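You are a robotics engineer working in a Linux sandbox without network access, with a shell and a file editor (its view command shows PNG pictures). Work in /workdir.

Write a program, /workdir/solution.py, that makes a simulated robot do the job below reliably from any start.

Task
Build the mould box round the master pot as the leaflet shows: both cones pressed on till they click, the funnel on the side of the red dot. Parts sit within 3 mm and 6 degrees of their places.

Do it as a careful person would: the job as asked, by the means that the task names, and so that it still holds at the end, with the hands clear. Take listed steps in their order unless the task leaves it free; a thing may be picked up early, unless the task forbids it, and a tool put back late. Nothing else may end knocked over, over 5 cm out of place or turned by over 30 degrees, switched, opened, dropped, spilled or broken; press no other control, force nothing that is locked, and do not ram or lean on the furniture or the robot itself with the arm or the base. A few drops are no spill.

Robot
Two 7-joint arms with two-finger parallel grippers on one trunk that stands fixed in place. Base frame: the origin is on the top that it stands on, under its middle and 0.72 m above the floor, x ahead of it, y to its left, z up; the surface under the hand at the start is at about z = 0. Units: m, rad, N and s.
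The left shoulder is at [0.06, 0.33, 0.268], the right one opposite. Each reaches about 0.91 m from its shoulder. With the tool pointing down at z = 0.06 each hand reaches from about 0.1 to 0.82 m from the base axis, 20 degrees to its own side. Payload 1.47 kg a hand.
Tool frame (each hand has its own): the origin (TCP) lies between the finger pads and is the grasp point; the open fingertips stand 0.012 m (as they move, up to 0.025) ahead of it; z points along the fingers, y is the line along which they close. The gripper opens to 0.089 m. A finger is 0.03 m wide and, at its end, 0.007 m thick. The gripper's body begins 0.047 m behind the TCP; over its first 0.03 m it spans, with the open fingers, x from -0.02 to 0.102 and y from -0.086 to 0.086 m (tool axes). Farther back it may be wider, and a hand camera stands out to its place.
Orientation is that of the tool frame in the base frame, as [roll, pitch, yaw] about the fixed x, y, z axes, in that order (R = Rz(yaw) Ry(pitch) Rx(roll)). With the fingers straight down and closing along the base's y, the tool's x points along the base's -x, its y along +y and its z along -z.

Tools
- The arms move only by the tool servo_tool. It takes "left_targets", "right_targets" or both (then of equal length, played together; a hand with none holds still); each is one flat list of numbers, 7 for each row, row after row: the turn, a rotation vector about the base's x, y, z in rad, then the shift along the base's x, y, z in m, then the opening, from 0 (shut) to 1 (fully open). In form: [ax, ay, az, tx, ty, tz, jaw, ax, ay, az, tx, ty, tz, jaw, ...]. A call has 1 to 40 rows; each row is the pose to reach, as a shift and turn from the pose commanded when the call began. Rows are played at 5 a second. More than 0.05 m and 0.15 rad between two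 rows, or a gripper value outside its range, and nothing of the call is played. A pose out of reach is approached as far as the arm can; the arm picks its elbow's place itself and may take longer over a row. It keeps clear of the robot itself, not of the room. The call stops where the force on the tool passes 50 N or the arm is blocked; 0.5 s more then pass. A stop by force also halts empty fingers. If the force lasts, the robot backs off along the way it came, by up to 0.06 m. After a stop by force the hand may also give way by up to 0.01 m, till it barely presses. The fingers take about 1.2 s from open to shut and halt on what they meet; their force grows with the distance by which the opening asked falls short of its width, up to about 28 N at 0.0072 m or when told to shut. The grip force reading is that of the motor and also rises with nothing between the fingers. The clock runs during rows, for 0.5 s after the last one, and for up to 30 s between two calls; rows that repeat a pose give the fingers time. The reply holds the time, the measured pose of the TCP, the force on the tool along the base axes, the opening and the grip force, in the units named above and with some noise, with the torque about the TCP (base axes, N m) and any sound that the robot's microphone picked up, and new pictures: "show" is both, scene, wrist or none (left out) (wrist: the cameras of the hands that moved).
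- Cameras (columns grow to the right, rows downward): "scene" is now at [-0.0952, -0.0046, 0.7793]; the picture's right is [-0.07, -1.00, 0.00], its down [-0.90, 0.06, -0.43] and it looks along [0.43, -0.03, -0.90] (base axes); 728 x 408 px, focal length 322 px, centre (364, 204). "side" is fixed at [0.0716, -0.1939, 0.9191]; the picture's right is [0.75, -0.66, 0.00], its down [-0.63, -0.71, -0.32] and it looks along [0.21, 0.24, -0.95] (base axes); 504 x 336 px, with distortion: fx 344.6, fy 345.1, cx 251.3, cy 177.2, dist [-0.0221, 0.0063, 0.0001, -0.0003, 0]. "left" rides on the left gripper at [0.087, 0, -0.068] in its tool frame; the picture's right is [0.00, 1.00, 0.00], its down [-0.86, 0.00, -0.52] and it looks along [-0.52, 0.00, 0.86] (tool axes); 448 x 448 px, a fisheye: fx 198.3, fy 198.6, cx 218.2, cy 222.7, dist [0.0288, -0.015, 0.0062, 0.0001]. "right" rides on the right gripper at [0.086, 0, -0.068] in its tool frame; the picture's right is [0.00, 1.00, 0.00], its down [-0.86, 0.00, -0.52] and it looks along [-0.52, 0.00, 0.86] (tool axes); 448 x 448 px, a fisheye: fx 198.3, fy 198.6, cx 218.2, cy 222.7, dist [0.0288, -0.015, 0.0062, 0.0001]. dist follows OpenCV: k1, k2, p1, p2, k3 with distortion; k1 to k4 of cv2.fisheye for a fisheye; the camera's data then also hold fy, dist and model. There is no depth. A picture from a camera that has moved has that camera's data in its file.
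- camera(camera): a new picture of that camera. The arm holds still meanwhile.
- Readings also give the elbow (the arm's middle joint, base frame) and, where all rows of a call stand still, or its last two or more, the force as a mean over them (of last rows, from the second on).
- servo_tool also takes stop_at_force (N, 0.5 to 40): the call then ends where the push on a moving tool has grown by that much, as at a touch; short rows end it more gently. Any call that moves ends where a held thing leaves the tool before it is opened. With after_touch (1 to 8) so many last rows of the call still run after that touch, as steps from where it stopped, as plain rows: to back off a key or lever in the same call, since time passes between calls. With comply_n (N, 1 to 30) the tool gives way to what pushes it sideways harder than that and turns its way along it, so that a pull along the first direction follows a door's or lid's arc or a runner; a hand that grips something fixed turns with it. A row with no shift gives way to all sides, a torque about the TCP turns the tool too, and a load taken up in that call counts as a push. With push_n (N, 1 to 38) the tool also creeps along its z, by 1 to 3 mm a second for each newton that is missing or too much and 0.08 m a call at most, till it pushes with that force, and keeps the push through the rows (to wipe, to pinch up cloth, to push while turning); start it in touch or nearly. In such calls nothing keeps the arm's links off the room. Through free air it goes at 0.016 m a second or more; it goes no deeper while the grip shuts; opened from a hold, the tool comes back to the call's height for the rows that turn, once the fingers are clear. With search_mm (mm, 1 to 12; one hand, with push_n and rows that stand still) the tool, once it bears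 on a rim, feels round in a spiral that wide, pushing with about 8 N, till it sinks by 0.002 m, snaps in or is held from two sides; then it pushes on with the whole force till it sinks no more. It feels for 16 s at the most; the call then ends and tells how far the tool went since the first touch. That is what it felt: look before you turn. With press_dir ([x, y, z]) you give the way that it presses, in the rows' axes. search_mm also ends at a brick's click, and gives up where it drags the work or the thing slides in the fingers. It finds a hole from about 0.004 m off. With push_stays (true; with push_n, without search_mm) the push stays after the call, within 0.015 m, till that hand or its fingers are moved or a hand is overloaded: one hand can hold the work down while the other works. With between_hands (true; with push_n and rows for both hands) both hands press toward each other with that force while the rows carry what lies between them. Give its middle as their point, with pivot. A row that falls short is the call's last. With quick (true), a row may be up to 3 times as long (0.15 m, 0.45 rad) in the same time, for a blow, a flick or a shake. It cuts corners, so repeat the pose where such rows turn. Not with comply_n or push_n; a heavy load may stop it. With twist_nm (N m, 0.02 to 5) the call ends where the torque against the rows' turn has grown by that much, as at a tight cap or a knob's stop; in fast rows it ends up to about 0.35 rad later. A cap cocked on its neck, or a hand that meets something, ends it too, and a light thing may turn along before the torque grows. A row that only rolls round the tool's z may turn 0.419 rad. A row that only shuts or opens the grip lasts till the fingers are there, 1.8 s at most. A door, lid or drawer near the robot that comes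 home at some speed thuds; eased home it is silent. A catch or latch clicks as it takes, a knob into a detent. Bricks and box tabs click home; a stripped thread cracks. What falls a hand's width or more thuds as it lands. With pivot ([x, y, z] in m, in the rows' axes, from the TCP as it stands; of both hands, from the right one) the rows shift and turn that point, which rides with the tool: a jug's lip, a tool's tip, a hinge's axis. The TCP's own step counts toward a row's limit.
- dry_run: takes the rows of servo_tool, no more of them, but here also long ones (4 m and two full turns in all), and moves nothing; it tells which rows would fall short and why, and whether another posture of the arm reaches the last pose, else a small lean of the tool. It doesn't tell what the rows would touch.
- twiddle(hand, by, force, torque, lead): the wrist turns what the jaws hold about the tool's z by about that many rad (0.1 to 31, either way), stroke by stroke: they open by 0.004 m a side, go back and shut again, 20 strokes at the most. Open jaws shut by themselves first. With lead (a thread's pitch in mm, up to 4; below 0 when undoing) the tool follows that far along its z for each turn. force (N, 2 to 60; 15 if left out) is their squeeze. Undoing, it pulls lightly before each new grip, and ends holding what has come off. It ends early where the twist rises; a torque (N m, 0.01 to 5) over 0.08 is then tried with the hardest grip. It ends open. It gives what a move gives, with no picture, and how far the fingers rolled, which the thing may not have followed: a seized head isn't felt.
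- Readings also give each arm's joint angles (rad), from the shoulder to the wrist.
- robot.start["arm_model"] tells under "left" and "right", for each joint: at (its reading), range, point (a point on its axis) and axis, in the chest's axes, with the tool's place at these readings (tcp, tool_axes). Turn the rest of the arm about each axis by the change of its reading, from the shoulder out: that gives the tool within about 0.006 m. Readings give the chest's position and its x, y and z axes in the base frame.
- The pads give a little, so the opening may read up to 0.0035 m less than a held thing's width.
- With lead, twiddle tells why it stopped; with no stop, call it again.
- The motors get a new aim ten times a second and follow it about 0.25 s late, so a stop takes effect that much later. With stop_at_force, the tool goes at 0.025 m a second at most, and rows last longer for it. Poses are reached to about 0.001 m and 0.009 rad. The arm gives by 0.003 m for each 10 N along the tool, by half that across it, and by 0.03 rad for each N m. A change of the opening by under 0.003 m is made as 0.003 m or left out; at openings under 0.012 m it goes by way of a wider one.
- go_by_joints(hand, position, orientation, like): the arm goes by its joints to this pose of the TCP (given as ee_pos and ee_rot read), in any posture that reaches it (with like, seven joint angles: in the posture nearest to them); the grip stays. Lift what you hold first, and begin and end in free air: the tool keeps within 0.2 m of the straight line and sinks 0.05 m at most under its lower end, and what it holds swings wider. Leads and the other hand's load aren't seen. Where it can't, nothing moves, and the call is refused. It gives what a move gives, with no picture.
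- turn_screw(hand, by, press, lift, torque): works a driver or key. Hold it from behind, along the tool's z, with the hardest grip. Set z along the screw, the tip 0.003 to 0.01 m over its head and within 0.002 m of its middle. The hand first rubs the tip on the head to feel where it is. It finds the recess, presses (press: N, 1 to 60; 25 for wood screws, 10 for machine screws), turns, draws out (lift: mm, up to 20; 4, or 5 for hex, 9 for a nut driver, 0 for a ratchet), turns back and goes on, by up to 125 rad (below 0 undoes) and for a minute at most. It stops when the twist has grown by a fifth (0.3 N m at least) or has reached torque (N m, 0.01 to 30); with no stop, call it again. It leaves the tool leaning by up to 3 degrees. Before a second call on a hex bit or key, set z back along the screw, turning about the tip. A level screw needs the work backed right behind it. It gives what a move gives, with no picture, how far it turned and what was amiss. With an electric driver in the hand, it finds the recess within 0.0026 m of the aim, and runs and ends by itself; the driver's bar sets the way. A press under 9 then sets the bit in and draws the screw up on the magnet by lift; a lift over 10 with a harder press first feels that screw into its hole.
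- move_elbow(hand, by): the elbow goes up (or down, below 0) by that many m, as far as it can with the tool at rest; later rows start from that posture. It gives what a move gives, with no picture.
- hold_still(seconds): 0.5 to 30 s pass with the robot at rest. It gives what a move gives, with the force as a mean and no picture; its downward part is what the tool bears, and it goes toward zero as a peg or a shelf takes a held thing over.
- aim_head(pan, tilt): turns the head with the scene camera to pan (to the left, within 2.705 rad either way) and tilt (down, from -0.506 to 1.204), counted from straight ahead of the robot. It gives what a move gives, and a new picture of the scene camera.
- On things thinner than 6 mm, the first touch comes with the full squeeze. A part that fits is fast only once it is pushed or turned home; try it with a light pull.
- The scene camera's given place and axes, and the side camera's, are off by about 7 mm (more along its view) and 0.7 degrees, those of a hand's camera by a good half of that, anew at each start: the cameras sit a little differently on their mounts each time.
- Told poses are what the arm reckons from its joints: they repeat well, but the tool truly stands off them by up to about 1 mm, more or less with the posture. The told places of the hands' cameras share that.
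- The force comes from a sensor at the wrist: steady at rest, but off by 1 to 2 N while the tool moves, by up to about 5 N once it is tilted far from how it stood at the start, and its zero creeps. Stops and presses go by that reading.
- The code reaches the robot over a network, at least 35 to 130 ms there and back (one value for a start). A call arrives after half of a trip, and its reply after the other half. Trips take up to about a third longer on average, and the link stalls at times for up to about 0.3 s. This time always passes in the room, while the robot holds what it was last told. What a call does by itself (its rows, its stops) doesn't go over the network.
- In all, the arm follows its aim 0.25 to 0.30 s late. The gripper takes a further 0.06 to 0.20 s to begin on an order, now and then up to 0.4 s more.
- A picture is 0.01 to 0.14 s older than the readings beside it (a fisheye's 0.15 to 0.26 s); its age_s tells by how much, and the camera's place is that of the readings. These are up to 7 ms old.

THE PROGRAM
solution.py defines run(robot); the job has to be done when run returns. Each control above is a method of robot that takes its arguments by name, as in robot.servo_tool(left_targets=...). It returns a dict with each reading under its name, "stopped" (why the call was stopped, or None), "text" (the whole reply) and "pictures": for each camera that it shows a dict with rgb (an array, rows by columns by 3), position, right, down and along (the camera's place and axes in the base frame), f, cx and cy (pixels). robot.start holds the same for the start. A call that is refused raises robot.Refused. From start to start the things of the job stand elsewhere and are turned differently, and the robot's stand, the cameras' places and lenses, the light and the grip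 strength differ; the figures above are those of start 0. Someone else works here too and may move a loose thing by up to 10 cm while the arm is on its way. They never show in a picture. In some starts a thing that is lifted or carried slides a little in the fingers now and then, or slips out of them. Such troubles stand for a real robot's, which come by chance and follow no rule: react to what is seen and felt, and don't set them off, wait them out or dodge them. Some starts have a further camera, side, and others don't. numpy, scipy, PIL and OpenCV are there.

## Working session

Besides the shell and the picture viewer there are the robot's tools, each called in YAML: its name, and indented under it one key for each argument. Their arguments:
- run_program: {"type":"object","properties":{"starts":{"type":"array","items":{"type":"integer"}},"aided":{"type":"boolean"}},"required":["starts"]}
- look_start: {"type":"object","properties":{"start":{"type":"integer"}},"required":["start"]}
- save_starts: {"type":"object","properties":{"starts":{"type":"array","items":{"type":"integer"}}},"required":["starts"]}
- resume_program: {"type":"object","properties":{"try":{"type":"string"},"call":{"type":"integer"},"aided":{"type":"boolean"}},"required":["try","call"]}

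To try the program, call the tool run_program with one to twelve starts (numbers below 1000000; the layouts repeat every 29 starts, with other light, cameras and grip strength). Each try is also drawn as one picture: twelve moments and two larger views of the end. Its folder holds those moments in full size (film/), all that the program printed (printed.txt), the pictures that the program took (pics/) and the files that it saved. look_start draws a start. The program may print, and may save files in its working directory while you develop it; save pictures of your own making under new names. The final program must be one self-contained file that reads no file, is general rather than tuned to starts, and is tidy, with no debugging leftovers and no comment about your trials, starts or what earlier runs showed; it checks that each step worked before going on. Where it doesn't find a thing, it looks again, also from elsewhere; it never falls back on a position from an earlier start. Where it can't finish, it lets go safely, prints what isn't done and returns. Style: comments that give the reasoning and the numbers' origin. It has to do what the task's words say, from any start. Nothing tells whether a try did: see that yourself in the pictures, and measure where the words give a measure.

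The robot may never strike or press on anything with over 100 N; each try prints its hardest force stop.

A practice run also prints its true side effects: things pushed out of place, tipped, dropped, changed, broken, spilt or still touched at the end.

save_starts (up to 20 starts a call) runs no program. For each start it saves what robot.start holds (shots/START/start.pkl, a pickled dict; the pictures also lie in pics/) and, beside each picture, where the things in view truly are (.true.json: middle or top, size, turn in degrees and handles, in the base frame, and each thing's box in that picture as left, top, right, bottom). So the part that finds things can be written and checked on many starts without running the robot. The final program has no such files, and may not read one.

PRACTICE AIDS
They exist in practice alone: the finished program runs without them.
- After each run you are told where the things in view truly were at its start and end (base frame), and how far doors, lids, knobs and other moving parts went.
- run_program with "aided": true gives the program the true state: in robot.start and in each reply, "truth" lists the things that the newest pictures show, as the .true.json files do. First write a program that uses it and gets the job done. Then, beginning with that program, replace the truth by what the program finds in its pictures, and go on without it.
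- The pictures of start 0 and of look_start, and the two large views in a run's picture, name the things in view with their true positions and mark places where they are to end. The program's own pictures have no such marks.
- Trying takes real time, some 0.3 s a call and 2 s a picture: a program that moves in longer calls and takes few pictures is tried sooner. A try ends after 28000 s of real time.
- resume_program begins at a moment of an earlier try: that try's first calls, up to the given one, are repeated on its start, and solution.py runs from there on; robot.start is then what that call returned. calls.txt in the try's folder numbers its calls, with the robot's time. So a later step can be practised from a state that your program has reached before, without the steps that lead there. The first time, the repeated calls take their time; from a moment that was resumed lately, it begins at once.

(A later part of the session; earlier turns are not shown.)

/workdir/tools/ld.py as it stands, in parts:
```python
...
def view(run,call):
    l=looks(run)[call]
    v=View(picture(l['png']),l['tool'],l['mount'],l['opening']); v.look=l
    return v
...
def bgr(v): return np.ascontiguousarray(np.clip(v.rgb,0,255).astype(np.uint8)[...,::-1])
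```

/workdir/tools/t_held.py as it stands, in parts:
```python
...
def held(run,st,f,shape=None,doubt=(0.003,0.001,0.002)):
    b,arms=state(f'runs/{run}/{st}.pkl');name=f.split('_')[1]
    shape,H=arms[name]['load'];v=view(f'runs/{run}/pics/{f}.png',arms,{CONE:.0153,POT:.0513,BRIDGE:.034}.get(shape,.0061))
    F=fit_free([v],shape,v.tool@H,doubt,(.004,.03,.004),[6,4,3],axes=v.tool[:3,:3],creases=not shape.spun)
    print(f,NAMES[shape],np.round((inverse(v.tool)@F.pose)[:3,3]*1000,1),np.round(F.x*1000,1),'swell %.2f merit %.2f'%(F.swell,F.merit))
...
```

```bash
cd /workdir; cut -c1-260 runs/047_start125/log.txt | head -50; ls runs/047_start125/ | head -30
```

```text
[5 11s] scene [350.  12.   0.] yaw-90.0 lean0.0 [351.6 224.7   0. ] yaw-90.0 lean0.0 [560.  28.   0.] yaw0.0 lean0.0
[18 30s] calibrated left 3 [337.3  -0.2   0. ] yaw-89.8 lean0.0 [-3.8 -4.7  3.6 -3.   3.7  7.8 -1.2 -4.3 -1.8] 0.89
[20 36s] park left [-0.323 -0.634  0.232  2.292  0.133  1.468 -0.148]
[34 59s] calibrated right 3 [337.1   0.1   0. ] yaw-90.2 lean0.0 [-0.1  3.1 -3.9  0.8  0.   1.3 -9.9 -2.6 -2.1] 0.92
[34 59s] rack [339.8 215.1   0. ] yaw-89.8 lean0.0 0.54
[34 59s] map BRIDGE[ 387 -181] l0 y-160 g1 e[ 1 -1  0] | PIN[167  43] l90 y122 g1 e[1 0 0] | CONE[ 445 -297] l95 y124 g0 | CONE[391 -95] l95 y153 g0 | HOLDER[ 312 -268] l0 y-179 g0 | POT[189 -91] l0 y-4 g1 e[-1  0  0] | FUNNEL[479  22] l0 y-6 g1 e[0 0 0] | CON
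[34 59s] CHECKPOINT prepared real 59s
[34 59s] ===== the first cone
[38 65s]    fit sure: x [  0.   -0.1  -0.    0.    0.  -83.5] swell -0.2 merit 0.82 n 36
[38 65s] map BRIDGE[ 391 -179] l0 y-161 g1 e[5 1 0] | CONE[ 399 -108] l95 y-35 g2 e[0 0 0] | HOLDER[ 318 -266] l0 y-174 g0 ; all: BCCCFHPP
[38 65s]    0 picks
[38 65s] no plan: refused 0
[38 65s]    60 picks
[40 65s] plan right pick [ 400 -115   29] h105 t-15 open 38 place [ 238 -187   29] h75 t-15 refused 0
[43 74s]    fit found: x [ 0.2  0.2 -0.  -0.  -0.  -0.1] swell -0.0 merit 0.96 n 9
[43 74s] TROUBLE it is not as it was
[46 78s] map BRIDGE[ 386 -180] l0 y-161 g1 e[0 0 0] | CONE[ 444 -295] l95 y124 g0 | CONE[ 399 -108] l95 y-35 g1 e[0 0 0] | HOLDER[ 311 -268] l0 y179 g1 ; all: BCCCFHPP
[50 83s]    fit sure: x [ 0.  -0.  -0.  -0.  -0.  15.3] swell -0.3 merit 0.63 n 38
[50 83s] map CONE[ 444 -295] l95 y119 g0 | CONE[ 399 -108] l95 y-35 g2 e[0 0 0] ; all: BCCCFHPP
[50 83s]    0 picks
[50 83s] no plan: refused 0
[50 83s]    60 picks
[52 83s] plan right pick [ 401 -114   29] h105 t-15 open 38 place [ 238 -187   29] h75 t-15 refused 0
[55 89s]    fit found: x [-0.6 -0.2 -0.   0.  -0.   0.1] swell -0.0 merit 0.91 n 9
[55 89s] TROUBLE it is not as it was
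[58 93s] map CONE[ 443 -295] l95 y121 g0 | CONE[ 399 -108] l95 y-34 g1 e[0 0 0] | HOLDER[ 311 -269] l0 y179 g1 ; all: BCCCFHPP
[62 97s]    fit sure: x [-0.   0.1 -0.  -0.  -0.  -4. ] swell -0.2 merit 0.72 n 37
[62 97s] map CONE[ 444 -295] l95 y119 g0 | CONE[ 399 -108] l95 y-35 g2 e[0 0 0] ; all: BCCCFHPP
[62 97s]    0 picks
[62 97s] no plan: refused 0
[62 97s]    60 picks
[64 97s] plan right pick [ 401 -114   29] h105 t-15 open 38 place [ 238 -187   29] h75 t-15 refused 0
[67 104s]    fit found: x [-0.7 -0.1 -0.   0.   0.   0.1] swell -0.0 merit 0.90 n 9
[67 104s] TROUBLE it is not as it was
[70 108s] map CONE[ 444 -295] l95 y122 g0 | CONE[ 399 -108] l95 y-35 g1 e[0 0 0] ; all: BCCCFHPP
[74 112s]    fit sure: x [ 0.   0.  -0.  -0.  -0.   7.1] swell -0.3 merit 0.67 n 38
[74 112s] map CONE[ 444 -295] l95 y118 g0 | CONE[ 399 -108] l95 y-35 g2 e[0 0 0] ; all: BCCCFHPP
[74 112s]    0 picks
[74 112s] no plan: refused 0
[74 112s]    60 picks
[76 112s] plan right pick [ 401 -114   29] h105 t-15 open 38 place [ 238 -187   29] h75 t-15 refused 0
[79 119s]    fit found: x [-0.4 -0.2 -0.   0.   0.   0.1] swell -0.0 merit 0.93 n 9
[79 119s] TROUBLE it is not as it was
[82 123s] map CONE[ 444 -295] l95 y124 g0 | CONE[ 399 -108] l95 y-34 g1 e[0 0 0] | HOLDER[ 312 -269] l0 y179 g1 ; all: BCCCFHPP
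[86 127s]    fit sure: x [ 0.1 -0.  -0.  -0.  -0.  15.9] swell -0.3 merit 0.66 n 38
[86 127s] map CONE[ 444 -295] l95 y117 g0 | CONE[ 399 -108] l95 y-35 g2 e[0 0 0] ; all: BCCCFHPP
[86 127s]    0 picks
[86 127s] no plan: refused 0
[86 127s]    60 picks
[88 127s] plan right pick [ 401 -114   29] h105 t-15 open 38 place [ 238 -187   29] h75 t-15 refused 0
calls.txt
film
film.png
fit_0043_000_found.jpg
fit_0055_001_found.jpg
fit_0067_002_found.jpg
fit_0079_003_found.jpg
fit_0091_004_found.jpg
fit_0103_005_found.jpg
fit_0115_006_found.jpg
fit_0127_007_found.jpg
fit_0139_008_found.jpg
fit_0151_009_found.jpg
fit_0163_010_found.jpg
fit_0175_011_found.jpg
log.txt
looks.pkl
pics
printed.txt
solution.py
state_prepared.pkl
```

```bash
cd /workdir && for d in runs/047_start*; do echo $d; awk '/===== the bridge/{exit} /TROUBLE|CAUGHT|ELBOW/' $d/log.txt | cut -c1-150 | head -8; done; echo; for d in runs/047_start*; do echo $d; awk '/===== the bridge/{f=1} f&&/TROUBLE|reply|ELBOW/' $d/log.txt | cut -c1-170 | head -12; done
```

```text
runs/047_start114
[109 165s] CAUGHT CONE [0.7 0.7 4.4]
runs/047_start121
runs/047_start123
[258 358s] TROUBLE it slipped
[336 466s] CAUGHT SHORT_WALL [-0.7 -0.4  9.5]
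[344 480s] CAUGHT SHORT_WALL [ 0.7 -0.1 10.9]
runs/047_start124
runs/047_start125
[43 74s] TROUBLE it is not as it was
[55 89s] TROUBLE it is not as it was
[67 104s] TROUBLE it is not as it was
[79 119s] TROUBLE it is not as it was
[91 133s] TROUBLE it is not as it was
[103 148s] TROUBLE it is not as it was
[115 162s] TROUBLE it is not as it was
[127 177s] TROUBLE it is not as it was
runs/047_start126
runs/047_start127
[336 480s] TROUBLE it slipped
[367 520s] TROUBLE the fingers did not close on it
runs/047_start128
[314 427s] CAUGHT SHORT_WALL [ 0.  -0.4  9.7]
[322 440s] CAUGHT SHORT_WALL [ 1.   0.3 10.5]
runs/047_start129
[301 373s] CAUGHT SHORT_WALL [-0.2  0.1  9.9]
[308 385s] CAUGHT SHORT_WALL [ 0.5 -0.1 11. ]
runs/047_start130
[293 356s] CAUGHT SHORT_WALL [-0.1 -0.4 10.2]
[301 367s] CAUGHT SHORT_WALL [ 2.1 -0.1 41.8]
[343 420s] CAUGHT SHORT_WALL [-0.4  0.5 10.4]
[351 431s] CAUGHT SHORT_WALL [ 2.2  0.4 41.8]
runs/047_start131
[235 350s] TROUBLE the right arm did not get there (stopped in row 1 (right hand): the force on the tool passed its limit at 50 N (the readings are fr
[268 402s] TROUBLE the fingers touched something on the way to it
[371 547s] CAUGHT LONG_WALL [-0.2 -0.5  9.5]
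[379 554s] CAUGHT LONG_WALL [ 0.4 -2.3  9.7]
[387 562s] CAUGHT LONG_WALL [0.4 2.  6.2]
[395 569s] CAUGHT LONG_WALL [-0.9 -0.8  8.8]
[403 576s] CAUGHT LONG_WALL [ 1.7 -1.2 12.3]
[404 577s] TROUBLE misfit it would not go in
runs/047_start85
[295 406s] CAUGHT SHORT_WALL [ 1.1 -0.5 20.2]
[303 418s] CAUGHT SHORT_WALL [-0.2 -0.1 22.6]
[311 430s] CAUGHT SHORT_WALL [ 2.  -0.9 42.1]

runs/047_start114
[375 549s]    reply: stopped in row 40 (left hand): the held thing left the tool; the commanded pose is now the measured one {'heard': 'thud'}
[375 549s] TROUBLE it slipped
[404 605s] TROUBLE it is not as it was
[419 624s] TROUBLE the hands can't meet
[448 670s] TROUBLE it is not as it was
[463 690s] TROUBLE the hands can't meet
[501 751s] TROUBLE the hands can't meet
[538 808s] TROUBLE the hands can't meet
[539 811s]    reply: stopped in row 8 (right hand): the held thing left the tool; the commanded pose is now the measured one {}
[570 858s] TROUBLE the hands can't meet
[607 916s] TROUBLE the hands can't meet
[644 974s] TROUBLE the hands can't meet
runs/047_start121
runs/047_start123
[380 532s]    reply: stopped in row 8 (left hand): the held thing left the tool; the commanded pose is now the measured one {}
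[380 532s] TROUBLE it slipped
[500 720s]    reply: stopped in row 3 (left hand): the held thing left the tool; the commanded pose is now the measured one {}
[500 720s] TROUBLE it slipped
runs/047_start124
runs/047_start125
runs/047_start126
runs/047_start127
runs/047_start128
runs/047_start129
[391 523s]    reply: stopped in row 3 (left hand): the held thing left the tool; the commanded pose is now the measured one {}
[391 523s] TROUBLE it slipped
[470 655s]    reply: stopped in row 3 (left hand): the held thing left the tool; the commanded pose is now the measured one {}
[470 655s] TROUBLE it slipped
runs/047_start130
runs/047_start131
[590 831s]    reply: stopped in row 1 (left hand): the held thing left the tool; the commanded pose is now the measured one {}
[590 831s] TROUBLE it slipped
runs/047_start85
```

```bash
cd /workdir && for s in 123 128 129 130 85; do echo == $s; awk '/===== the first short/{f=1} /===== the bridge/{exit} f&&/plan|held|plate|CAUGHT|DEPTH|gripped/' runs/047_start$s/log.txt | cut -c1-150 | head -30; done | head -120
```

```text
== 123
[247 342s] plan left pick [318 315  82] h-90 t0 open 22 place [287  47  82] h-0 t0 refused 0
[257 357s] gripped 6.0 of 6; off [-0.9  0.8 -0.5] F [0.5 0.  0.5]
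[258 358s]    reply: stopped in row 3 (left hand): the held thing left the tool; the commanded pose is now the measured one {}
[280 386s] plan left pick [316 317  82] h-90 t0 open 22 place [287  47  82] h-0 t0 refused 0
[290 404s] gripped 6.0 of 6; off [0.1 0.2 0.1] F [0.2 0.3 1. ]
[295 411s]    fit held: x [-0.5 -0.2 -0.4  0.6 -0.2  4.3 -0. ] swell -0.2 merit 0.84 n 92
[295 411s]    fit plate: x [-0.8  0.4 -0.1 -0.8  1.3  0.8] swell -0.0 merit 0.74 n 144
[298 414s]    fit held: x [-0.7 -0.2 -0.5  1.  -0.2  4.5 -0. ] swell -0.2 merit 0.84 n 92
[298 414s]    fit plate: x [-0.4  0.3  0.  -1.   1.1  0.3] swell -0.0 merit 0.76 n 144
[302 423s] DEPTH SHORT_WALL 3 N [ 0.1 -0.4  0.5]
[313 431s] plan left pick [373 315  82] h-90 t0 open 22 place [287 153  82] h-0 t0 refused 0
[323 447s] gripped 6.0 of 6; off [-0.8 -0.1 -0.2] F [ 0.7 -0.2  0.6]
[328 453s]    fit held: x [ 0.1 -0.1  0.1 -1.5  0.1  5.5  0. ] swell -0.2 merit 0.85 n 87
[328 453s]    fit plate: x [-0.6  0.1 -0.5  1.8  2.7  0.9] swell -0.1 merit 0.70 n 264
[331 456s]    fit held: x [-0.1 -0.1  0.2 -2.5 -0.1  5.2  0. ] swell -0.2 merit 0.83 n 87
[331 456s]    fit plate: x [-0.7  0.2 -0.   2.3  3.7  0.7] swell -0.2 merit 0.67 n 260
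[335 465s] DEPTH SHORT_WALL 3 N [-0.3  0.  10. ]
[336 466s] DEPTH SHORT_WALL 10 N [-0.7 -0.4  9.5]
[336 466s] CAUGHT SHORT_WALL [-0.7 -0.4  9.5]
[339 470s]    fit held: x [ 0.  -0.1  0.2 -1.8  0.1  5.3  0. ] swell -0.2 merit 0.82 n 87
[339 470s]    fit plate: x [-0.5  0.1 -0.4  1.   2.3  1.4] swell -0.2 merit 0.72 n 258
[343 477s] DEPTH SHORT_WALL 3 N [-0.2 -0.1 38.1]
[344 480s] DEPTH SHORT_WALL 10 N [-0.8 -0.1 10.9]
[344 480s] CAUGHT SHORT_WALL [ 0.7 -0.1 10.9]
[347 483s]    fit held: x [-0.  -0.  -0.1 -3.   0.1  5.1 -0. ] swell -0.3 merit 0.82 n 87
[347 483s]    fit plate: x [-0.5  0.1 -0.2  0.6  3.5  1.9] swell -0.1 merit 0.71 n 259
[351 492s] DEPTH SHORT_WALL 3 N [ 0.7  0.2 10.2]
[352 494s] DEPTH SHORT_WALL 10 N [ 0.8 -0.6  0.4]
== 128
[253 336s] plan right pick [368 253  82] h90 t0 open 22 place [325  -3  82] h-0 t0 refused 0
[263 350s] gripped 6.0 of 6; off [ 0.6 -0.8  0.4] F [ 0.5  0.4 -0.4]
[268 357s]    fit held: x [-0.1  0.1 -0.7  0.4  2.2  4.4 -0. ] swell -0.1 merit 0.67 n 107
[268 357s]    fit plate: x [-0.7  0.4 -0.3  1.3 -1.7  5.3] swell -0.1 merit 0.71 n 144
[271 359s]    fit held: x [-0.1  0.1 -0.9 -0.2  2.   5.2 -0. ] swell -0.1 merit 0.66 n 107
[271 359s]    fit plate: x [-0.7  0.4 -0.1  1.  -1.8  4.1] swell -0.0 merit 0.71 n 137
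[275 368s] DEPTH SHORT_WALL 3 N [-0.2 -0.9 10.7]
[276 370s] DEPTH SHORT_WALL 10 N [-0.1 -0.2  0.8]
[291 390s] plan left pick [423 265  82] h-90 t0 open 22 place [337 103  82] h-0 t0 refused 0
[301 407s] gripped 6.0 of 6; off [-0.3 -0.1 -0.4] F [-0.2 -0.2 -0.2]
[306 414s]    fit held: x [-0.1 -0.4 -0.5  3.9 -0.5  8.7 -0. ] swell -0.1 merit 0.81 n 72
[306 414s]    fit plate: x [-0.5 -0.5  0.4  0.2 -1.4 -2. ] swell -0.4 merit 0.72 n 293
[309 416s]    fit held: x [ 0.2 -0.4 -0.7  3.7  0.3  8.  -0. ] swell -0.2 merit 0.83 n 72
[309 416s]    fit plate: x [-0.8 -0.   0.6  0.9 -1.6 -1. ] swell -0.5 merit 0.69 n 286
[313 425s] DEPTH SHORT_WALL 3 N [-0.2 -0.1 10. ]
[314 427s] DEPTH SHORT_WALL 10 N [ 0.  -0.4  9.7]
[314 427s] CAUGHT SHORT_WALL [ 0.  -0.4  9.7]
[317 430s]    fit held: x [ 0.2 -0.4 -0.6  4.7  1.1  7.9 -0. ] swell -0.1 merit 0.81 n 72
[317 430s]    fit plate: x [-0.4 -0.2  0.4 -0.7  0.2 -1.4] swell -0.4 merit 0.70 n 287
[321 438s] DEPTH SHORT_WALL 3 N [-0.7 -0.  23.3]
[322 440s] DEPTH SHORT_WALL 10 N [-0.5  0.3 10.5]
[322 440s] CAUGHT SHORT_WALL [ 1.   0.3 10.5]
[325 443s]    fit held: x [ 0.4 -0.4 -0.7  3.5  1.2  7.3 -0. ] swell -0.2 merit 0.78 n 73
[325 443s]    fit plate: x [-0.6 -0.2  0.3 -0.   0.2 -0.9] swell -0.3 merit 0.69 n 276
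[329 452s] DEPTH SHORT_WALL 3 N [ 0.5  0.1 10.4]
[330 455s] DEPTH SHORT_WALL 10 N [ 0.7 -0.1  0.4]
== 129
[245 301s] plan right pick [368 166  82] h90 t0 open 22 place [ 337 -103   82] h-0 t0 refused 0
[255 314s] gripped 5.9 of 6; off [-0.1 -0.1  0.1] F [0.1 0.2 0. ]
[260 321s]    fit held: x [-0.2  0.2  0.   7.  -0.7  4.8  5.5] swell -0.1 merit 0.73 n 99
[260 321s]    fit plate: x [ 0.  -0.4 -0.3  0.  -0.1  0.4] swell -0.1 merit 0.72 n 141
[263 323s]    fit held: x [ 0.2 -0.1  0.1  1.4 -0.5  0.1  0. ] swell -0.1 merit 0.74 n 99
[263 323s]    fit plate: x [-0.1 -0.5 -0.3 -0.1  0.  -0.8] swell -0.1 merit 0.65 n 152
[267 332s] DEPTH SHORT_WALL 3 N [0.5 0.  0.9]
[278 340s] plan right pick [423 166  82] h90 t0 open 22 place [337   3  82] h-0 t0 refused 0
[288 354s] gripped 5.9 of 6; off [-0.5 -0.2  0.3] F [ 0.2 -0.2  0.2]
[293 361s]    fit held: x [-0.9  0.3 -0.5  5.9 -0.7  0.3 -0. ] swell 0.0 merit 0.77 n 100
[293 361s]    fit plate: x [-0.4 -0.2  0.1 -0.1  0.2  2.6] swell -0.4 merit 0.62 n 279
[296 363s]    fit held: x [-0.9  0.3 -0.6  6.  -0.5  0.  -0. ] swell -0.1 merit 0.77 n 99
[296 363s]    fit plate: x [-0.1  0.2 -0.1 -1.5 -1.1  2.2] swell -0.4 merit 0.64 n 258
[300 372s] DEPTH SHORT_WALL 3 N [ 0.4 -0.3 11.5]
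[301 373s] DEPTH SHORT_WALL 10 N [-0.2  0.1  9.9]
[301 373s] CAUGHT SHORT_WALL [-0.2  0.1  9.9]
[304 376s]    fit held: x [-0.9  0.3 -0.6  5.  -0.5  0.1 -0. ] swell -0.0 merit 0.77 n 99
[304 376s]    fit plate: x [-0.1 -0.2 -0.3 -0.5  0.3  1. ] swell -0.3 merit 0.67 n 258
[307 382s] DEPTH SHORT_WALL 3 N [-0.2  0.4 38.9]
[308 385s] DEPTH SHORT_WALL 10 N [-1.  -0.1 11. ]
[308 385s] CAUGHT SHORT_WALL [ 0.5 -0.1 11. ]
[311 388s]    fit held: x [-0.7  0.3 -0.5  6.7 -0.3 -0.3 -0. ] swell -0.1 merit 0.79 n 99
[311 388s]    fit plate: x [-0.  -0.2 -0.4  0.3  1.6  0.8] swell -0.3 merit 0.64 n 261
[315 398s] DEPTH SHORT_WALL 3 N [1.1 0.2 0.6]
== 130
[270 325s] plan right pick [367 116  82] h91 t0 open 22 place [ 337 -153   82] h0 t0 refused 0
[280 338s] gripped 5.9 of 6; off [-0.1 -0.1 -0.1] F [-0.3  0.2  0.2]
[285 344s]    fit held: x [-0.7  0.7  0.1 -2.5  0.1 -0.4  0. ] swell 0.1 merit 0.76 n 74
[285 344s]    fit plate: x [-0.3  0.6 -0.2  1.4 -0.9 -4.1] swell -0.0 merit 0.68 n 143
[288 346s]    fit held: x [-0.8  0.7 -0.1 -3.2 -0.1  0.5 -0. ] swell 0.1 merit 0.72 n 77
[288 346s]    fit plate: x [-0.1  0.4 -0.3  0.3 -0.5 -3.3] swell -0.0 merit 0.65 n 155
[292 355s] DEPTH SHORT_WALL 3 N [-0.1 -0.5 10.8]
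[293 356s] DEPTH SHORT_WALL 10 N [-0.1 -0.4 10.2]
[293 356s] CAUGHT SHORT_WALL [-0.1 -0.4 10.2]
[296 359s]    fit held: x [-0.5  0.6  0.  -3.4  0.4  2.2  0. ] swell 0.0 merit 0.69 n 84
[296 359s]    fit plate: x [-0.2  0.5 -0.3  0.9  0.  -0.9] swell -0.1 merit 0.68 n 142
[300 366s] DEPTH SHORT_WALL 3 N [ 0.7 -0.2 41.8]
[301 367s] DEPTH SHORT_WALL 10 N [ 0.6 -0.1 41.8]
[301 367s] CAUGHT SHORT_WALL [ 2.1 -0.1 41.8]
[304 369s]    fit held: x [-0.4  0.5  0.1 -3.3 -0.1  2.6  0. ] swell -0.0 merit 0.72 n 79
[304 369s]    fit plate: x [ 0.1  0.3 -0.3  0.7 -1.3 -4. ] swell 0.0 merit 0.67 n 142
[308 378s] DEPTH SHORT_WALL 3 N [ 0.5 -0.4 10.4]
[309 380s] DEPTH SHORT_WALL 10 N [ 0.9 -0.2  0. ]
[320 387s] plan right pick [422 116  82] h91 t0 open 22 place [337 -47  82] h0 t0 refused 0
[330 401s] gripped 5.9 of 6; off [-0.4 -0.7 -0.4] F [-0.4  0.2  0.3]
[335 408s]    fit held: x [-1.   0.5  0.7 -3.7 -0.   5.6  0. ] swell -0.1 merit 0.66 n 96
[335 408s]    fit plate: x [ 0.3  0.1 -0.6  2.7 -2.9 -1.9] swell -0.1 merit 0.59 n 270
[338 410s]    fit held: x [-1.3  0.5  0.4 -3.5 -0.2  4.8  0. ] swell 0.0 merit 0.65 n 96
[338 410s]    fit plate: x [-0.   0.3 -0.7  3.   1.1 -2.2] swell -0.1 merit 0.59 n 257
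[342 419s] DEPTH SHORT_WALL 3 N [ 0.1 -0.  10.7]
[343 420s] DEPTH SHORT_WALL 10 N [-0.4  0.5 10.4]
[343 420s] CAUGHT SHORT_WALL [-0.4  0.5 10.4]
[346 423s]    fit held: x [-1.4  0.5  0.8 -5.2 -0.3  4.8  0. ] swell 0.0 merit 0.65 n 96
[346 423s]    fit plate: x [-0.1  0.6 -0.7  1.2 -0.5 -1.3] swell -0.1 merit 0.58 n 262
[350 429s] DEPTH SHORT_WALL 3 N [ 0.2  0.1 41.8]
== 85
[272 374s] plan left pick [317 316  82] h-90 t0 open 22 place [287  47  82] h0 t0 refused 0
[282 388s] gripped 5.9 of 6; off [-0.3  0.  -0.4] F [ 0.1  0.2 -0.1]
[287 394s]    fit held: x [-1.   0.2  0.6 -6.8 -0.4  0.1  0. ] swell 0.1 merit 0.61 n 96
[287 394s]    fit plate: x [ 0.1  0.1 -0.3 -0.9 -0.7  1.2] swell -0.1 merit 0.72 n 147
[290 397s]    fit held: x [-0.9 -0.2 -0.3 -1.  -0.3  4.5 -0. ] swell -0.0 merit 0.63 n 85
[290 397s]    fit plate: x [ 0.1  0.2 -0.  -0.9 -0.2  0.7] swell -0.1 merit 0.73 n 143
[294 404s] DEPTH SHORT_WALL 3 N [ 0.2  0.5 28.5]
```

```bash
cd /workdir && awk '/^\[2[0-9][0-9] /' runs/047_start131/log.txt | cut -c1-330 | head -60
```

```text
[202 315s]    fit held: x [-0.2 -0.5 -0.   1.1  7.9  2.6 -0. ] swell 0.3 merit 0.73 n 97
[202 315s]    fit plate: x [ 0.8 -0.6  0.1 -0.6  0.  -3. ] swell -0.1 merit 0.88 n 159
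[205 318s]    fit held: x [-0.2 -0.5 -0.   0.8  6.2  1.8 -0. ] swell 0.2 merit 0.76 n 97
[205 318s]    fit plate: x [ 1.  -0.7  0.3 -0.9 -1.9 -2.4] swell -0.2 merit 0.86 n 165
[209 323s] DEPTH POT 3 N [-0.  -0.4 -0.5]
[214 327s]    fit seated: x [-1.1 -1.4  0.4 -2.9  4.   0. ] swell 0.3 merit 0.90 n 98
[214 327s]    foot [-0.3 -1.9  0.5 -0.3 -1.9  0.4] 1
[214 327s] CHECKPOINT built3 real 375s
[214 327s] ===== the first long wall
[214 327s]    308 picks
[216 327s] plan right pick [263 283  86] h90 t20 open 22 place [330  68  86] h90 t20 refused 0
[219 332s]    fit found: x [ 0.9 -2.  -0.1  1.7  0.3 -8.2] swell 0.1 merit 0.82 n 94
[226 342s] gripped 5.9 of 6; off [0.3 0.6 0.4] F [ 0.   0.  -0.2]
[227 343s]    route vias 0 rows 13 top 0.201
[231 347s]    fit held: x [-4.5 -0.9  2.6  0.8 -0.2 -7.8  0. ] swell -0.8 merit 0.59 n 74
[231 347s]    fit plate: x [-0.2 -0.7 -0.2  0.9 -0.4 -3.8] swell -0.2 merit 0.84 n 188
[234 349s]    fit held: x [ -5.1  -0.9   2.3   4.5  -0.2 -10.8   0. ] swell -0.9 merit 0.58 n 75
[234 349s]    fit plate: x [-0.3 -0.7 -0.2  0.8 -0.4 -3.1] swell -0.1 merit 0.85 n 187
[235 350s]    reply: stopped in row 1 (right hand): the force on the tool passed its limit at 50 N (the readings are from after the stop); the commanded pose is now the measured one {}
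[235 350s] TROUBLE the right arm did not get there (stopped in row 1 (right hand): the force on the tool passed its limit at 50 N (the readings are from after the stop); the commanded pose is now the measured one)
[236 353s]    route vias 0 rows 13 top 0.204
[238 356s]    route vias 0 rows 26 top 0.226
[241 364s] put down [ 4.5 -1.7 27.4]
[246 368s]    fit sure: x [ 0.2  0.2 -0.   0.   0.   1.3] swell -0.7 merit 0.31 n 42
[246 368s] map LONG_WALL[ 507 -286] l0 y56 g0 | BRIDGE[ 376 -127] l0 y70 g1 e[0 2 0] | PIN[ 546 -250] l90 y-13 g1 e[ 401 -289    0] | HOLDER[ 262 -167] l0 y180 g1 ; all: BFHLP
[250 373s] map LONG_WALL[ 508 -294] l0 y62 g0 | HOLDER[ 264 -167] l0 y180 g1 ; all: BFHLP
[262 387s]    tumbled: [0.57 0.75 0.75 0.57] [ 473 -273    2] x[-0.51 -0.86  0.01] z[ 0.86 -0.51  0.03]
[262 387s]    fit tumbled: x [ -1.9  -1.1  -1.9 -35.2 -16.1  -3.3] swell -0.4 merit 0.75 n 496
[262 387s] map LONG_WALL[ 509 -295] l88 y-31 g2 e[0 0 0] ; all: BFHLP
[262 387s]    0 picks
[262 387s] no plan: refused 0
[262 387s]    8 picks
[263 387s] plan right pick [ 499 -310   23] h59 t60 open 89 place None refused 0
[266 400s]    fit found: x [ 0.2 -1.2 -1.5 -2.9 -2.5  0.4] swell -0.8 merit 0.82 n 73
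[268 402s] TROUBLE the fingers touched something on the way to it
[271 406s] map LONG_WALL[ 499 -303] l0 y61 g0 | BRIDGE[ 373 -125] l0 y71 g1 e[-3  4  0] | HOLDER[ 259 -166] l0 y180 g1 ; all: BFHLP
[271 406s] unwind right [ 1.267 -0.993 -1.632  2.642  0.168  0.293 -1.689]
[273 412s] park right [ 0.098 -0.621 -0.066  2.299 -0.045  1.454  0.051]
[279 422s]    fit sure: x [-1.4 -0.8 -0.   0.   0.   1. ] swell -0.2 merit 0.29 n 42
[279 422s] map LONG_WALL[ 506 -297] l0 y62 g0 | PIN[ 487 -350] l90 y-45 g1 e[ 342 -389    0] | HOLDER[ 264 -168] l0 y180 g1 ; all: BFHLP
[291 436s]    tumbled: [0.76 0.56 0.56 0.76] [ 473 -273    2] x[ 0.51  0.86 -0.  ] z[ 0.86 -0.51  0.03]
[291 436s]    fit tumbled: x [ -0.8   2.7  -1.8 -32.8 -59.4 -10.4] swell -0.5 merit 0.76 n 519
[291 436s] map LONG_WALL[ 509 -295] l88 y-31 g2 e[0 0 0] ; all: BFHLP
[291 436s]    0 picks
[291 436s] no plan: refused 0
[291 436s]    96 picks
[292 436s] plan right pick [ 498 -312   17] h-121 t0 open 89 place None refused 0
[295 445s]    fit found: x [ 0.8 -0.5  0.7 15.6 -0.7 -7.1] swell -0.4 merit 0.80 n 110
```

```bash
cd /workdir && cat > /tmp/d.py <<'EOF'
import glob,re,sys,collections,numpy as np
for run in ('034','035','036','043','044','047','048','049','050','051','052'):
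    C=collections.defaultdict(collections.Counter); plans=collections.defaultdict(collections.Counter)
    for d in sorted(glob.glob(f'runs/{run}_start*')):
        ev=[];pl=None
        for l in open(d+'/log.txt'):
            m=re.search(r'plan (\w+) pick.*place \[(.*?)\] h(\S+) t(\S+)',l)
            if m: ev=[];pl=(m[1][0],abs(int(m[3])),abs(int(m[4])))
            m=re.search(r'DEPTH (\w+) (\d+) N \[(.*?)\]',l)
            if m: ev.append((m[1],int(m[2]),float(m[3].split()[2])))
            if 'fit seated' in l and ev:
                k='clean' if ev[0][2]<=4 else 'firm' if len(ev)==2 and ev[1][1]==10 else 'caught'
                C[ev[0][0]][k]+=1; plans[ev[0][0]][pl]+=1; ev=[]
    if C:
        print(run,{k:dict(C[k]) for k in ('LONG_WALL','SHORT_WALL')})
        print('    ',dict(plans['SHORT_WALL']),dict(plans['LONG_WALL']))
EOF
python3 /tmp/d.py; for s in 035_start73 043_start102; do awk '/===== the first long/{f=1} /===== the first short/{exit} f&&/plan|held|CAUGHT|DEPTH|gripped/' runs/$s/log.txt | cut -c1-150; done
```

```text
034 {'LONG_WALL': {'clean': 14, 'firm': 8, 'caught': 2}, 'SHORT_WALL': {'clean': 16, 'firm': 5, 'caught': 12}}
     {None: 33} {None: 24}
035 {'LONG_WALL': {'clean': 16, 'caught': 2, 'firm': 3}, 'SHORT_WALL': {'firm': 7, 'clean': 12, 'caught': 1}}
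     {None: 20} {None: 21}
036 {'LONG_WALL': {'clean': 14, 'firm': 7, 'caught': 3}, 'SHORT_WALL': {'clean': 14, 'firm': 8, 'caught': 2}}
     {None: 24} {None: 24}
043 {'LONG_WALL': {'clean': 19, 'firm': 5, 'caught': 1}, 'SHORT_WALL': {'firm': 10, 'clean': 14}}
     {('r', 0, 0): 7, ('l', 0, 0): 15, ('r', 180, 0): 1, ('l', 180, 0): 1} {('r', 90, 0): 10, ('r', 90, 20): 4, ('l', 90, 30): 5, ('l', 90, 0): 2, ('l', 90, 15): 2, ('l', 90, 20): 1, ('l', 90, 5): 1}
044 {'LONG_WALL': {'clean': 15, 'firm': 5, 'caught': 2}, 'SHORT_WALL': {'firm': 5, 'clean': 17}}
     {('l', 0, 0): 13, ('r', 0, 0): 6, ('r', 180, 0): 3} {('l', 90, 0): 10, ('l', 90, 15): 2, ('r', 90, 0): 10}
047 {'LONG_WALL': {'clean': 16, 'firm': 5, 'caught': 1}, 'SHORT_WALL': {'clean': 11, 'caught': 6, 'firm': 5}}
     {('l', 0, 0): 15, ('r', 0, 0): 7} {('r', 90, 20): 5, ('l', 90, 30): 6, ('r', 90, 0): 8, ('l', 90, 20): 1, ('l', 90, 0): 1, ('l', 90, 15): 1}
[253 362s] plan right pick [261 283  86] h90 t20 open 22 place [331  68  86] h90 t20 refused 0
[263 376s] gripped 6.0 of 6; off [0.3 1.  0.3] F [0.1 0.6 1. ]
[268 381s]    fit held: x [ 0.   0.1  0.2 -0.6  0.2  0.4  0. ] swell -0.1 merit 0.64 n 82
[271 384s]    fit held: x [ 0.1 -0.   0.3  0.4  0.2  1.2  0. ] swell -0.0 merit 0.67 n 81
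[275 388s] DEPTH LONG_WALL 3 N [ 0.4  0.3 -0.2]
[290 407s] plan left pick [206 255  85] h-90 t-30 open 22 place [243  40  85] h-90 t-30 refused 0
[300 424s] gripped 6.0 of 6; off [-0.2 -0.5 -0.9] F [ 0.   0.3 -0.1]
[305 428s]    fit held: x [ 0.4 -0.5 -0.6  2.9 -0.  11.1 -0. ] swell -0.0 merit 0.70 n 116
[308 431s]    fit held: x [ 0.4 -0.5 -0.5  2.9 -0.6 10.  -0. ] swell -0.1 merit 0.71 n 116
[312 435s] DEPTH LONG_WALL 3 N [ 0.1 -0.3  0.6]awk: fatal: cannot open file `runs/035_start73/log.txt' for reading: No such file or directory
```

```bash
cd /workdir && cat > /tmp/e.py <<'EOF'
import glob,re,sys,collections,numpy as np
R=collections.defaultdict(list)
for run in ('036','043','044','047'):
    for d in sorted(glob.glob(f'runs/{run}_start*')):
        ev=[];h=None
        for l in open(d+'/log.txt'):
            m=re.search(r'plan (\w+) .*pick.*place \[(.*?)\] h(\S+) t(\S+)',l)
            if m: ev=[];h=np.radians(int(m[3]));arm=m[1]
            m=re.search(r'fit held: x \[(.*?)\]',l)
            if m and not ev: held=np.array(m[1].split(),float)
            m=re.search(r'fit plate: x \[(.*?)\]',l)
            if m and not ev: pl=np.array(m[1].split(),float)
            m=re.search(r'DEPTH (\w+) (\d+) N \[(.*?)\]',l)
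            if m: ev.append((m[1],int(m[2]),np.array(m[3].split(),float)))
            if 'fit seated' in l and ev:
                k='clean' if ev[0][2][2]<=4 else 'firm' if len(ev)==2 and ev[1][1]==10 else 'caught'
                o=ev[-1][2]; x=np.array([np.cos(h),np.sin(h)]); y=np.array([np.sin(h),-np.cos(h)])
                P=np.array([pl[1],-pl[0]])
                R[ev[0][0],k].append([o[:2]@x,o[:2]@y,held[0],held[1],P@x,P@y,held[5],pl[5]]); ev=[]
print('offset toolx, tooly | held x y | plate toolx tooly | yaw held, plate')
for k in sorted(R): a=np.array(R[k]); print(k,len(a),np.round(a.mean(0),2),np.round(a.std(0),2))
EOF
python3 /tmp/e.py
```

```text
offset toolx, tooly | held x y | plate toolx tooly | yaw held, plate
('BRIDGE', 'clean') 33 [-0.18 -0.02 -0.01  0.    0.06  0.07  1.28  0.24] [0.41 0.32 0.35 0.25 0.37 0.38 6.52 4.43]
('BRIDGE', 'firm') 2 [ 0.7  -0.5  -0.2   0.   -0.1   0.2  -0.25  3.15] [0.4  0.1  0.1  0.3  0.1  0.4  1.95 1.95]
('CONE', 'caught') 1 [-0.92  0.39 -0.5   0.2   0.42  0.47  0.   -4.9 ] [0. 0. 0. 0. 0. 0. 0. 0.]
('CONE', 'clean') 80 [-0.54  0.08 -0.03  0.23  0.06 -0.01  0.   -0.26] [0.33 0.25 0.41 0.32 0.34 0.39 0.02 3.64]
('CONE', 'firm') 11 [-0.92  0.18 -0.35  0.17  0.08  0.19  0.01 -0.55] [0.3  0.29 0.36 0.34 0.16 0.35 0.03 2.26]
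('FUNNEL', 'caught') 1 [-0.35  0.61  0.5  -0.1  -0.51  0.28 -0.1   5.3 ] [0. 0. 0. 0. 0. 0. 0. 0.]
('FUNNEL', 'clean') 33 [ 0.09 -0.14 -0.15  0.04 -0.08  0.04  0.06  0.43] [0.3  0.44 0.41 0.27 0.38 0.36 2.75 4.3 ]
('FUNNEL', 'firm') 1 [-0.08  1.34 -0.3   0.2   0.21  0.24  0.   -1.3 ] [0. 0. 0. 0. 0. 0. 0. 0.]
('LONG_WALL', 'caught') 7 [ 0.37 -0.03  0.11  0.14 -0.1  -0.13  0.6  -0.86] [0.6  0.29 0.67 0.23 0.28 0.35 3.16 3.66]
('LONG_WALL', 'clean') 64 [ 0.17  0.17  0.03  0.1  -0.12 -0.    0.28  0.38] [0.34 0.36 0.57 0.28 0.33 0.3  5.58 3.55]
('LONG_WALL', 'firm') 22 [ 1.01  0.    0.03  0.06 -0.18 -0.01  1.26  1.  ] [1.55 0.39 0.94 0.31 0.54 0.34 5.15 3.46]
('PIN', 'clean') 35 [ 0.03 -0.06 -0.17  0.17 -0.69  0.02  0.6   0.04] [0.33 0.35 0.35 0.64 0.59 0.61 5.92 4.03]
('POT', 'clean') 46 [-0.08  0.02 -0.41  0.08  0.01 -0.04  0.52  0.02] [0.37 0.38 0.66 0.26 0.33 0.33 2.73 3.65]
('SHORT_WALL', 'caught') 8 [ 0.74  0.19 -0.45  0.09  0.09 -0.16  2.68 -0.02] [0.38 0.3  0.6  0.35 0.27 0.35 3.92 1.85]
('SHORT_WALL', 'clean') 56 [ 0.09  0.1  -0.15  0.02 -0.03 -0.14 -0.51  1.34] [0.34 0.27 0.41 0.24 0.45 0.34 4.91 3.49]
('SHORT_WALL', 'firm') 28 [ 0.13  0.14 -0.11  0.04  0.07 -0.19  1.01  1.82] [0.34 0.43 0.43 0.22 0.51 0.36 5.27 3.81]
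```

```bash
cd /workdir && sed -n 7,22p runs/036_start96/log.txt | cut -c1-200; sed -n 150,300p src/b_vision.py; cat > /tmp/v.py <<'EOF'
import sys; sys.path[:0]=['/workdir','/workdir/tools']
from ld import *
v=view('047_start125',43)
cv2.imwrite('/workdir/view/a.png',cv2.resize(bgr(v),None,fx=2,fy=2))
EOF
python3 /tmp/v.py
```

```text
[34 60s] map HOLDER[ 312 -269] l0 y180 g1 | PIN[167  45] l90 y122 g1 e[1 2 0] | BRIDGE[ 387 -182] l0 y-161 g1 e[ 1 -2  0] | POT[190 -91] l0 y-2 g1 e[0 0 0] | FUNNEL[481  21] l0 y5 g1 e[ 2 -1  0] | CON
[34 60s] CHECKPOINT prepared real 78s
[34 60s] ===== the first cone
[34 60s]    0 picks
[34 60s] no plan: refused 0
[34 60s]    120 picks
[36 60s] plan right cost 5.7 pick [ 399 -121   26] h-90 t0 open 39 place [ 250 -174   26] h30 t0 refused 0
[39 71s]    fit found: x [ 0.   0.9 -0.   0.   0.  -1.1] swell 0.1 merit 0.82 n 36
[39 71s]    fit sure: x [ 0.  -0.1  0.   0.  -0.  -0.8] swell -0.3 merit 0.74 n 133
[46 80s] gripped 22.3 of 23; off [-0.4 -0.4  0.3] F [-0.3  0.5 -0.6]
[47 81s]    route vias 0 rows 21 top 0.066
[50 90s] put down True [0.1 0.3 0.3]
[55 94s] map BRIDGE[ 386 -181] l0 y-161 g2 e[ 0 -1  0] | POT[190 -90] l0 y2 g1 e[0 1 0] | CONE[ 441 -293] l95 y121 g0 | CONE[ 239 -179] l95 y86 g1 e[ 0 -1  0] | HOLDER[ 312 -270] l0 y180 g1 ; all: BCC
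[59 102s]    fit sure: x [-0.   0.  -0.   0.  -0.   4.3] swell -0.3 merit 0.69 n 39
[59 102s] map POT[190 -90] l0 y3 g1 e[0 1 0] | CONE[ 238 -178] l95 y85 g2 e[-1  0  0] ; all: BCCFHPP
[59 102s]    24 picks
# part.  A fit to half of a part comes to about 0.4, one to something else to about 0.2.
POOR_FIT, FAIR_FIT, GOOD_FIT = 0.28, 0.42, 0.5


def find_edges(view, tint, points, tangents, outward, reach):
    """Seek each model edge up to `reach` pixels across itself.

    Returns the pixels found, the directions of search and which edges were found.
    """
    pixels = view.pixels(points)
    along = unit(view.pixels(points + 1e-4 * tangents) - pixels)
    across = along[:, ::-1] * [1, -1]
    across *= np.where(((view.pixels(points + 1e-4 * outward) - pixels) * across).sum(1) < 0, -1, 1)[:, None]
    steps = np.arange(-reach - 2, reach + 2.01, 0.5)
    line = pixels[:, None] + steps[:, None] * across[:, None]
    profiles = [np.mean([sample(view.channel(name), line + k * along[:, None], cv2.INTER_CUBIC)
                         for k in (-1, 0, 1)], axis=0) for name in {tint, IN_SHADE.get(tint, tint)}]
    # The channel falls on leaving the shape; the steepest fall near the model's edge wins, and a
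    # parabola places it between the samples.  Less than 1.8 levels a pixel may be mere grain.
    fall = (-2 * gaussian_filter1d(profiles, 1.5, axis=2, order=1)).max(0)
    before, here, after = fall[:, 2:-4], fall[:, 3:-3], fall[:, 4:-2]
    merit = np.where((here >= before) & (here > after), here, 0) * np.exp(-0.7 * (steps[3:-3] / reach) ** 2)
    best = np.arange(len(points)), merit.argmax(1)
    before, here, after = before[best], here[best], after[best]
    offset = steps[3:-3][best[1]] + 0.25 * np.clip((before - after) / (before - 2 * here + after - 1e-9), -1, 1)
    return pixels + offset[:, None] * across, across, (merit[best] > 0) & (here > 1.8)


def coloured(shape, points):
    """Which of a shape's points have its colour: of the pin, only the head."""
    return points[:, 2] > (39 * MM if shape is PIN else -np.inf)


def seen_edges(view, shape, pose, others, reach):
    """Match a shape's unhidden edges: (model points, pixels, directions, found, on the silhouette)."""
    eye = carry(inverse(pose), view.eye)
    matches = []
    for kind, (tint, points, tangents, outward) in enumerate(shape.edges(eye)):
        # Test a point just off the edge: it must be in sight, and for a silhouette
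        # nothing of the same colour may lie behind it.
        aside = unit(np.cross(tangents, eye - points))
        aside *= np.sign((aside * outward).sum(1))[:, None]
        probe = points + (aside * norm(points - eye)[:, None] / 200 if kind == 0 else unit(eye - points) * MM)
        probe = carry(pose, probe)
        keep = view.shows(probe) & coloured(shape, points)
        for other, place in [(shape, pose), *others]:
            if not keep.any():
                break
            back = inverse(place)
            origin, points_there = carry(back, view.eye), carry(back, probe[keep])
            slack = 0 if place is pose else 3 * MM      # what the shape stands on does not hide it
            hidden = other.blocks(origin, points_there + unit(origin - points_there) * slack)
            if kind == 0 and other.tint == tint:
                hidden |= other.blocks(origin, points_there, beyond=True)
            keep[keep] = ~hidden
        if keep.any():
            directions = np.array([tangents[keep], outward[keep]]) @ pose[:3, :3].T
            found = find_edges(view, tint, carry(pose, points[keep]), *directions, reach)
            matches.append((points[keep], *found, np.full(keep.sum(), kind == 0)))
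    return [np.concatenate(column) for column in zip(*matches)] if matches else None


class Fit:
    """Fit parameters so that shapes' edges lie on the pictures' edges.

    layout(x) lists (shape, pose) and lens(x), if given, is the camera's mount.
    `doubt` holds the parameters' standard deviations about zero, their prior value.
    Shading makes a silhouette look up to a pixel larger or smaller all round; this `swell`
    is fitted too, lest it be taken for distance.  The result has x, the first shape's
    pose, the `count` of edge points, and their `merit`, from 0 to 1 for a perfect match.
    """

    def __init__(self, views, layout, doubt, reaches, others=(), lens=None):
        self.layout, self.lens, self.doubt = layout, lens, np.array(doubt, float)
        self.x, self.swell = np.zeros(len(doubt)), 0.0
        for reach in reaches:
            self.matches = self._match(views, others, reach)
            if not self.matches:
                break
            self.found, self.outer = (np.concatenate([match[k] for match in self.matches]) for k in (-2, -1))
            for _ in range(3):
                self._improve(max(0.35, reach / 4))
        self.pose = layout(self.x)[0][1]
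        self.count = self.merit = 0
        if self.matches:
            self.count, self.merit = len(self.found), np.mean(self.found / (1 + (self._misses(self.x) / 0.5) ** 2))

    def _match(self, views, others, reach):
        things, matches = self.layout(self.x), []
        for view in views:
            if self.lens:
                view.pose = view.tool @ self.lens(self.x)
            for i, thing in enumerate(things):
                match = seen_edges(view, *thing, [*others, *things[:i], *things[i + 1:]], reach)
                if match:
                    matches.append((view, i, *match))
        return matches

    def _misses(self, x):
        things = self.layout(x)
        lens = self.lens(x) if self.lens else None
        return self.swell * self.outer + np.concatenate([
            ((view.pixels(carry(things[i][1], points), view.tool @ lens if self.lens else None) - pixels)
             * across).sum(1) for view, i, points, pixels, across, *_ in self.matches])

    def _improve(self, scale):
        """One Gauss-Newton step with Cauchy weights; an edge counts as good to 0.5 pixels."""
        miss, doubt = self._misses(self.x), np.append(self.doubt, 0.25)
        slopes = [(self._misses(self.x + step) - miss) * 1e3 for step in np.diag(self.doubt) * 1e-3]
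        slopes, state = np.stack([*slopes, self.outer * doubt[-1]], 1), np.append(self.x, self.swell)
        weight = self.found / (1 + (miss / scale) ** 2) / 0.5 ** 2
        normal = slopes.T @ (slopes * weight[:, None]) + np.eye(len(state))
        state -= doubt * np.linalg.solve(normal, slopes.T @ (weight * miss) + state / doubt)
        self.x, self.swell = state[:-1], state[-1]


def fit_free(views, shape, guess, shift, turn, reaches, others=(), axes=np.eye(3)):
    """Fit one shape that may be off its guess by `shift` along and `turn` about three axes."""
    doubt = np.maximum([*np.broadcast_to(shift, 3), *np.broadcast_to(turn, 3)], 1e-6)

    def fit_from(start, reaches):
        middle = carry(start, shape.middle)
        return Fit(views, lambda x: [(shape, shifted(turned(start, axes @ x[3:], middle), axes @ x[:3]))],
                   doubt, reaches, others)

    fit = fit_from(guess, reaches)
    if shape is BRIDGE:
        # Its outline is the same end for end; only the 24 points round the funnel's hole tell.
        # Each point that is seen counts for or against, so a hole out of sight does no harm.
        other = fit_from(fit.pose @ spot(yaw=np.pi), reaches[-1:])
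        if other.count * (other.merit - FAIR_FIT) > fit.count * (fit.merit - FAIR_FIT) + 4:
            return other
    return fit


# --------------------------------------------------------------------------- the rough map

def grid_on(origin, first, second, spans, pitch):
    """Points on a plane: rows run along `second`, columns along `first`."""
    columns, rows = (np.arange(low, high, pitch) for low, high in spans)
    return np.asarray(origin) + columns[None, :, None] * first + rows[:, None, None] * second


def best_match(image, template):
    _, score, _, corner = cv2.minMaxLoc(cv2.matchTemplate(image, template, cv2.TM_CCOEFF_NORMED))
    return score, corner[::-1]


def find_plate(view):
    """The plate's pose from its pattern on the table: dark, with a light boss and a red dot.
```

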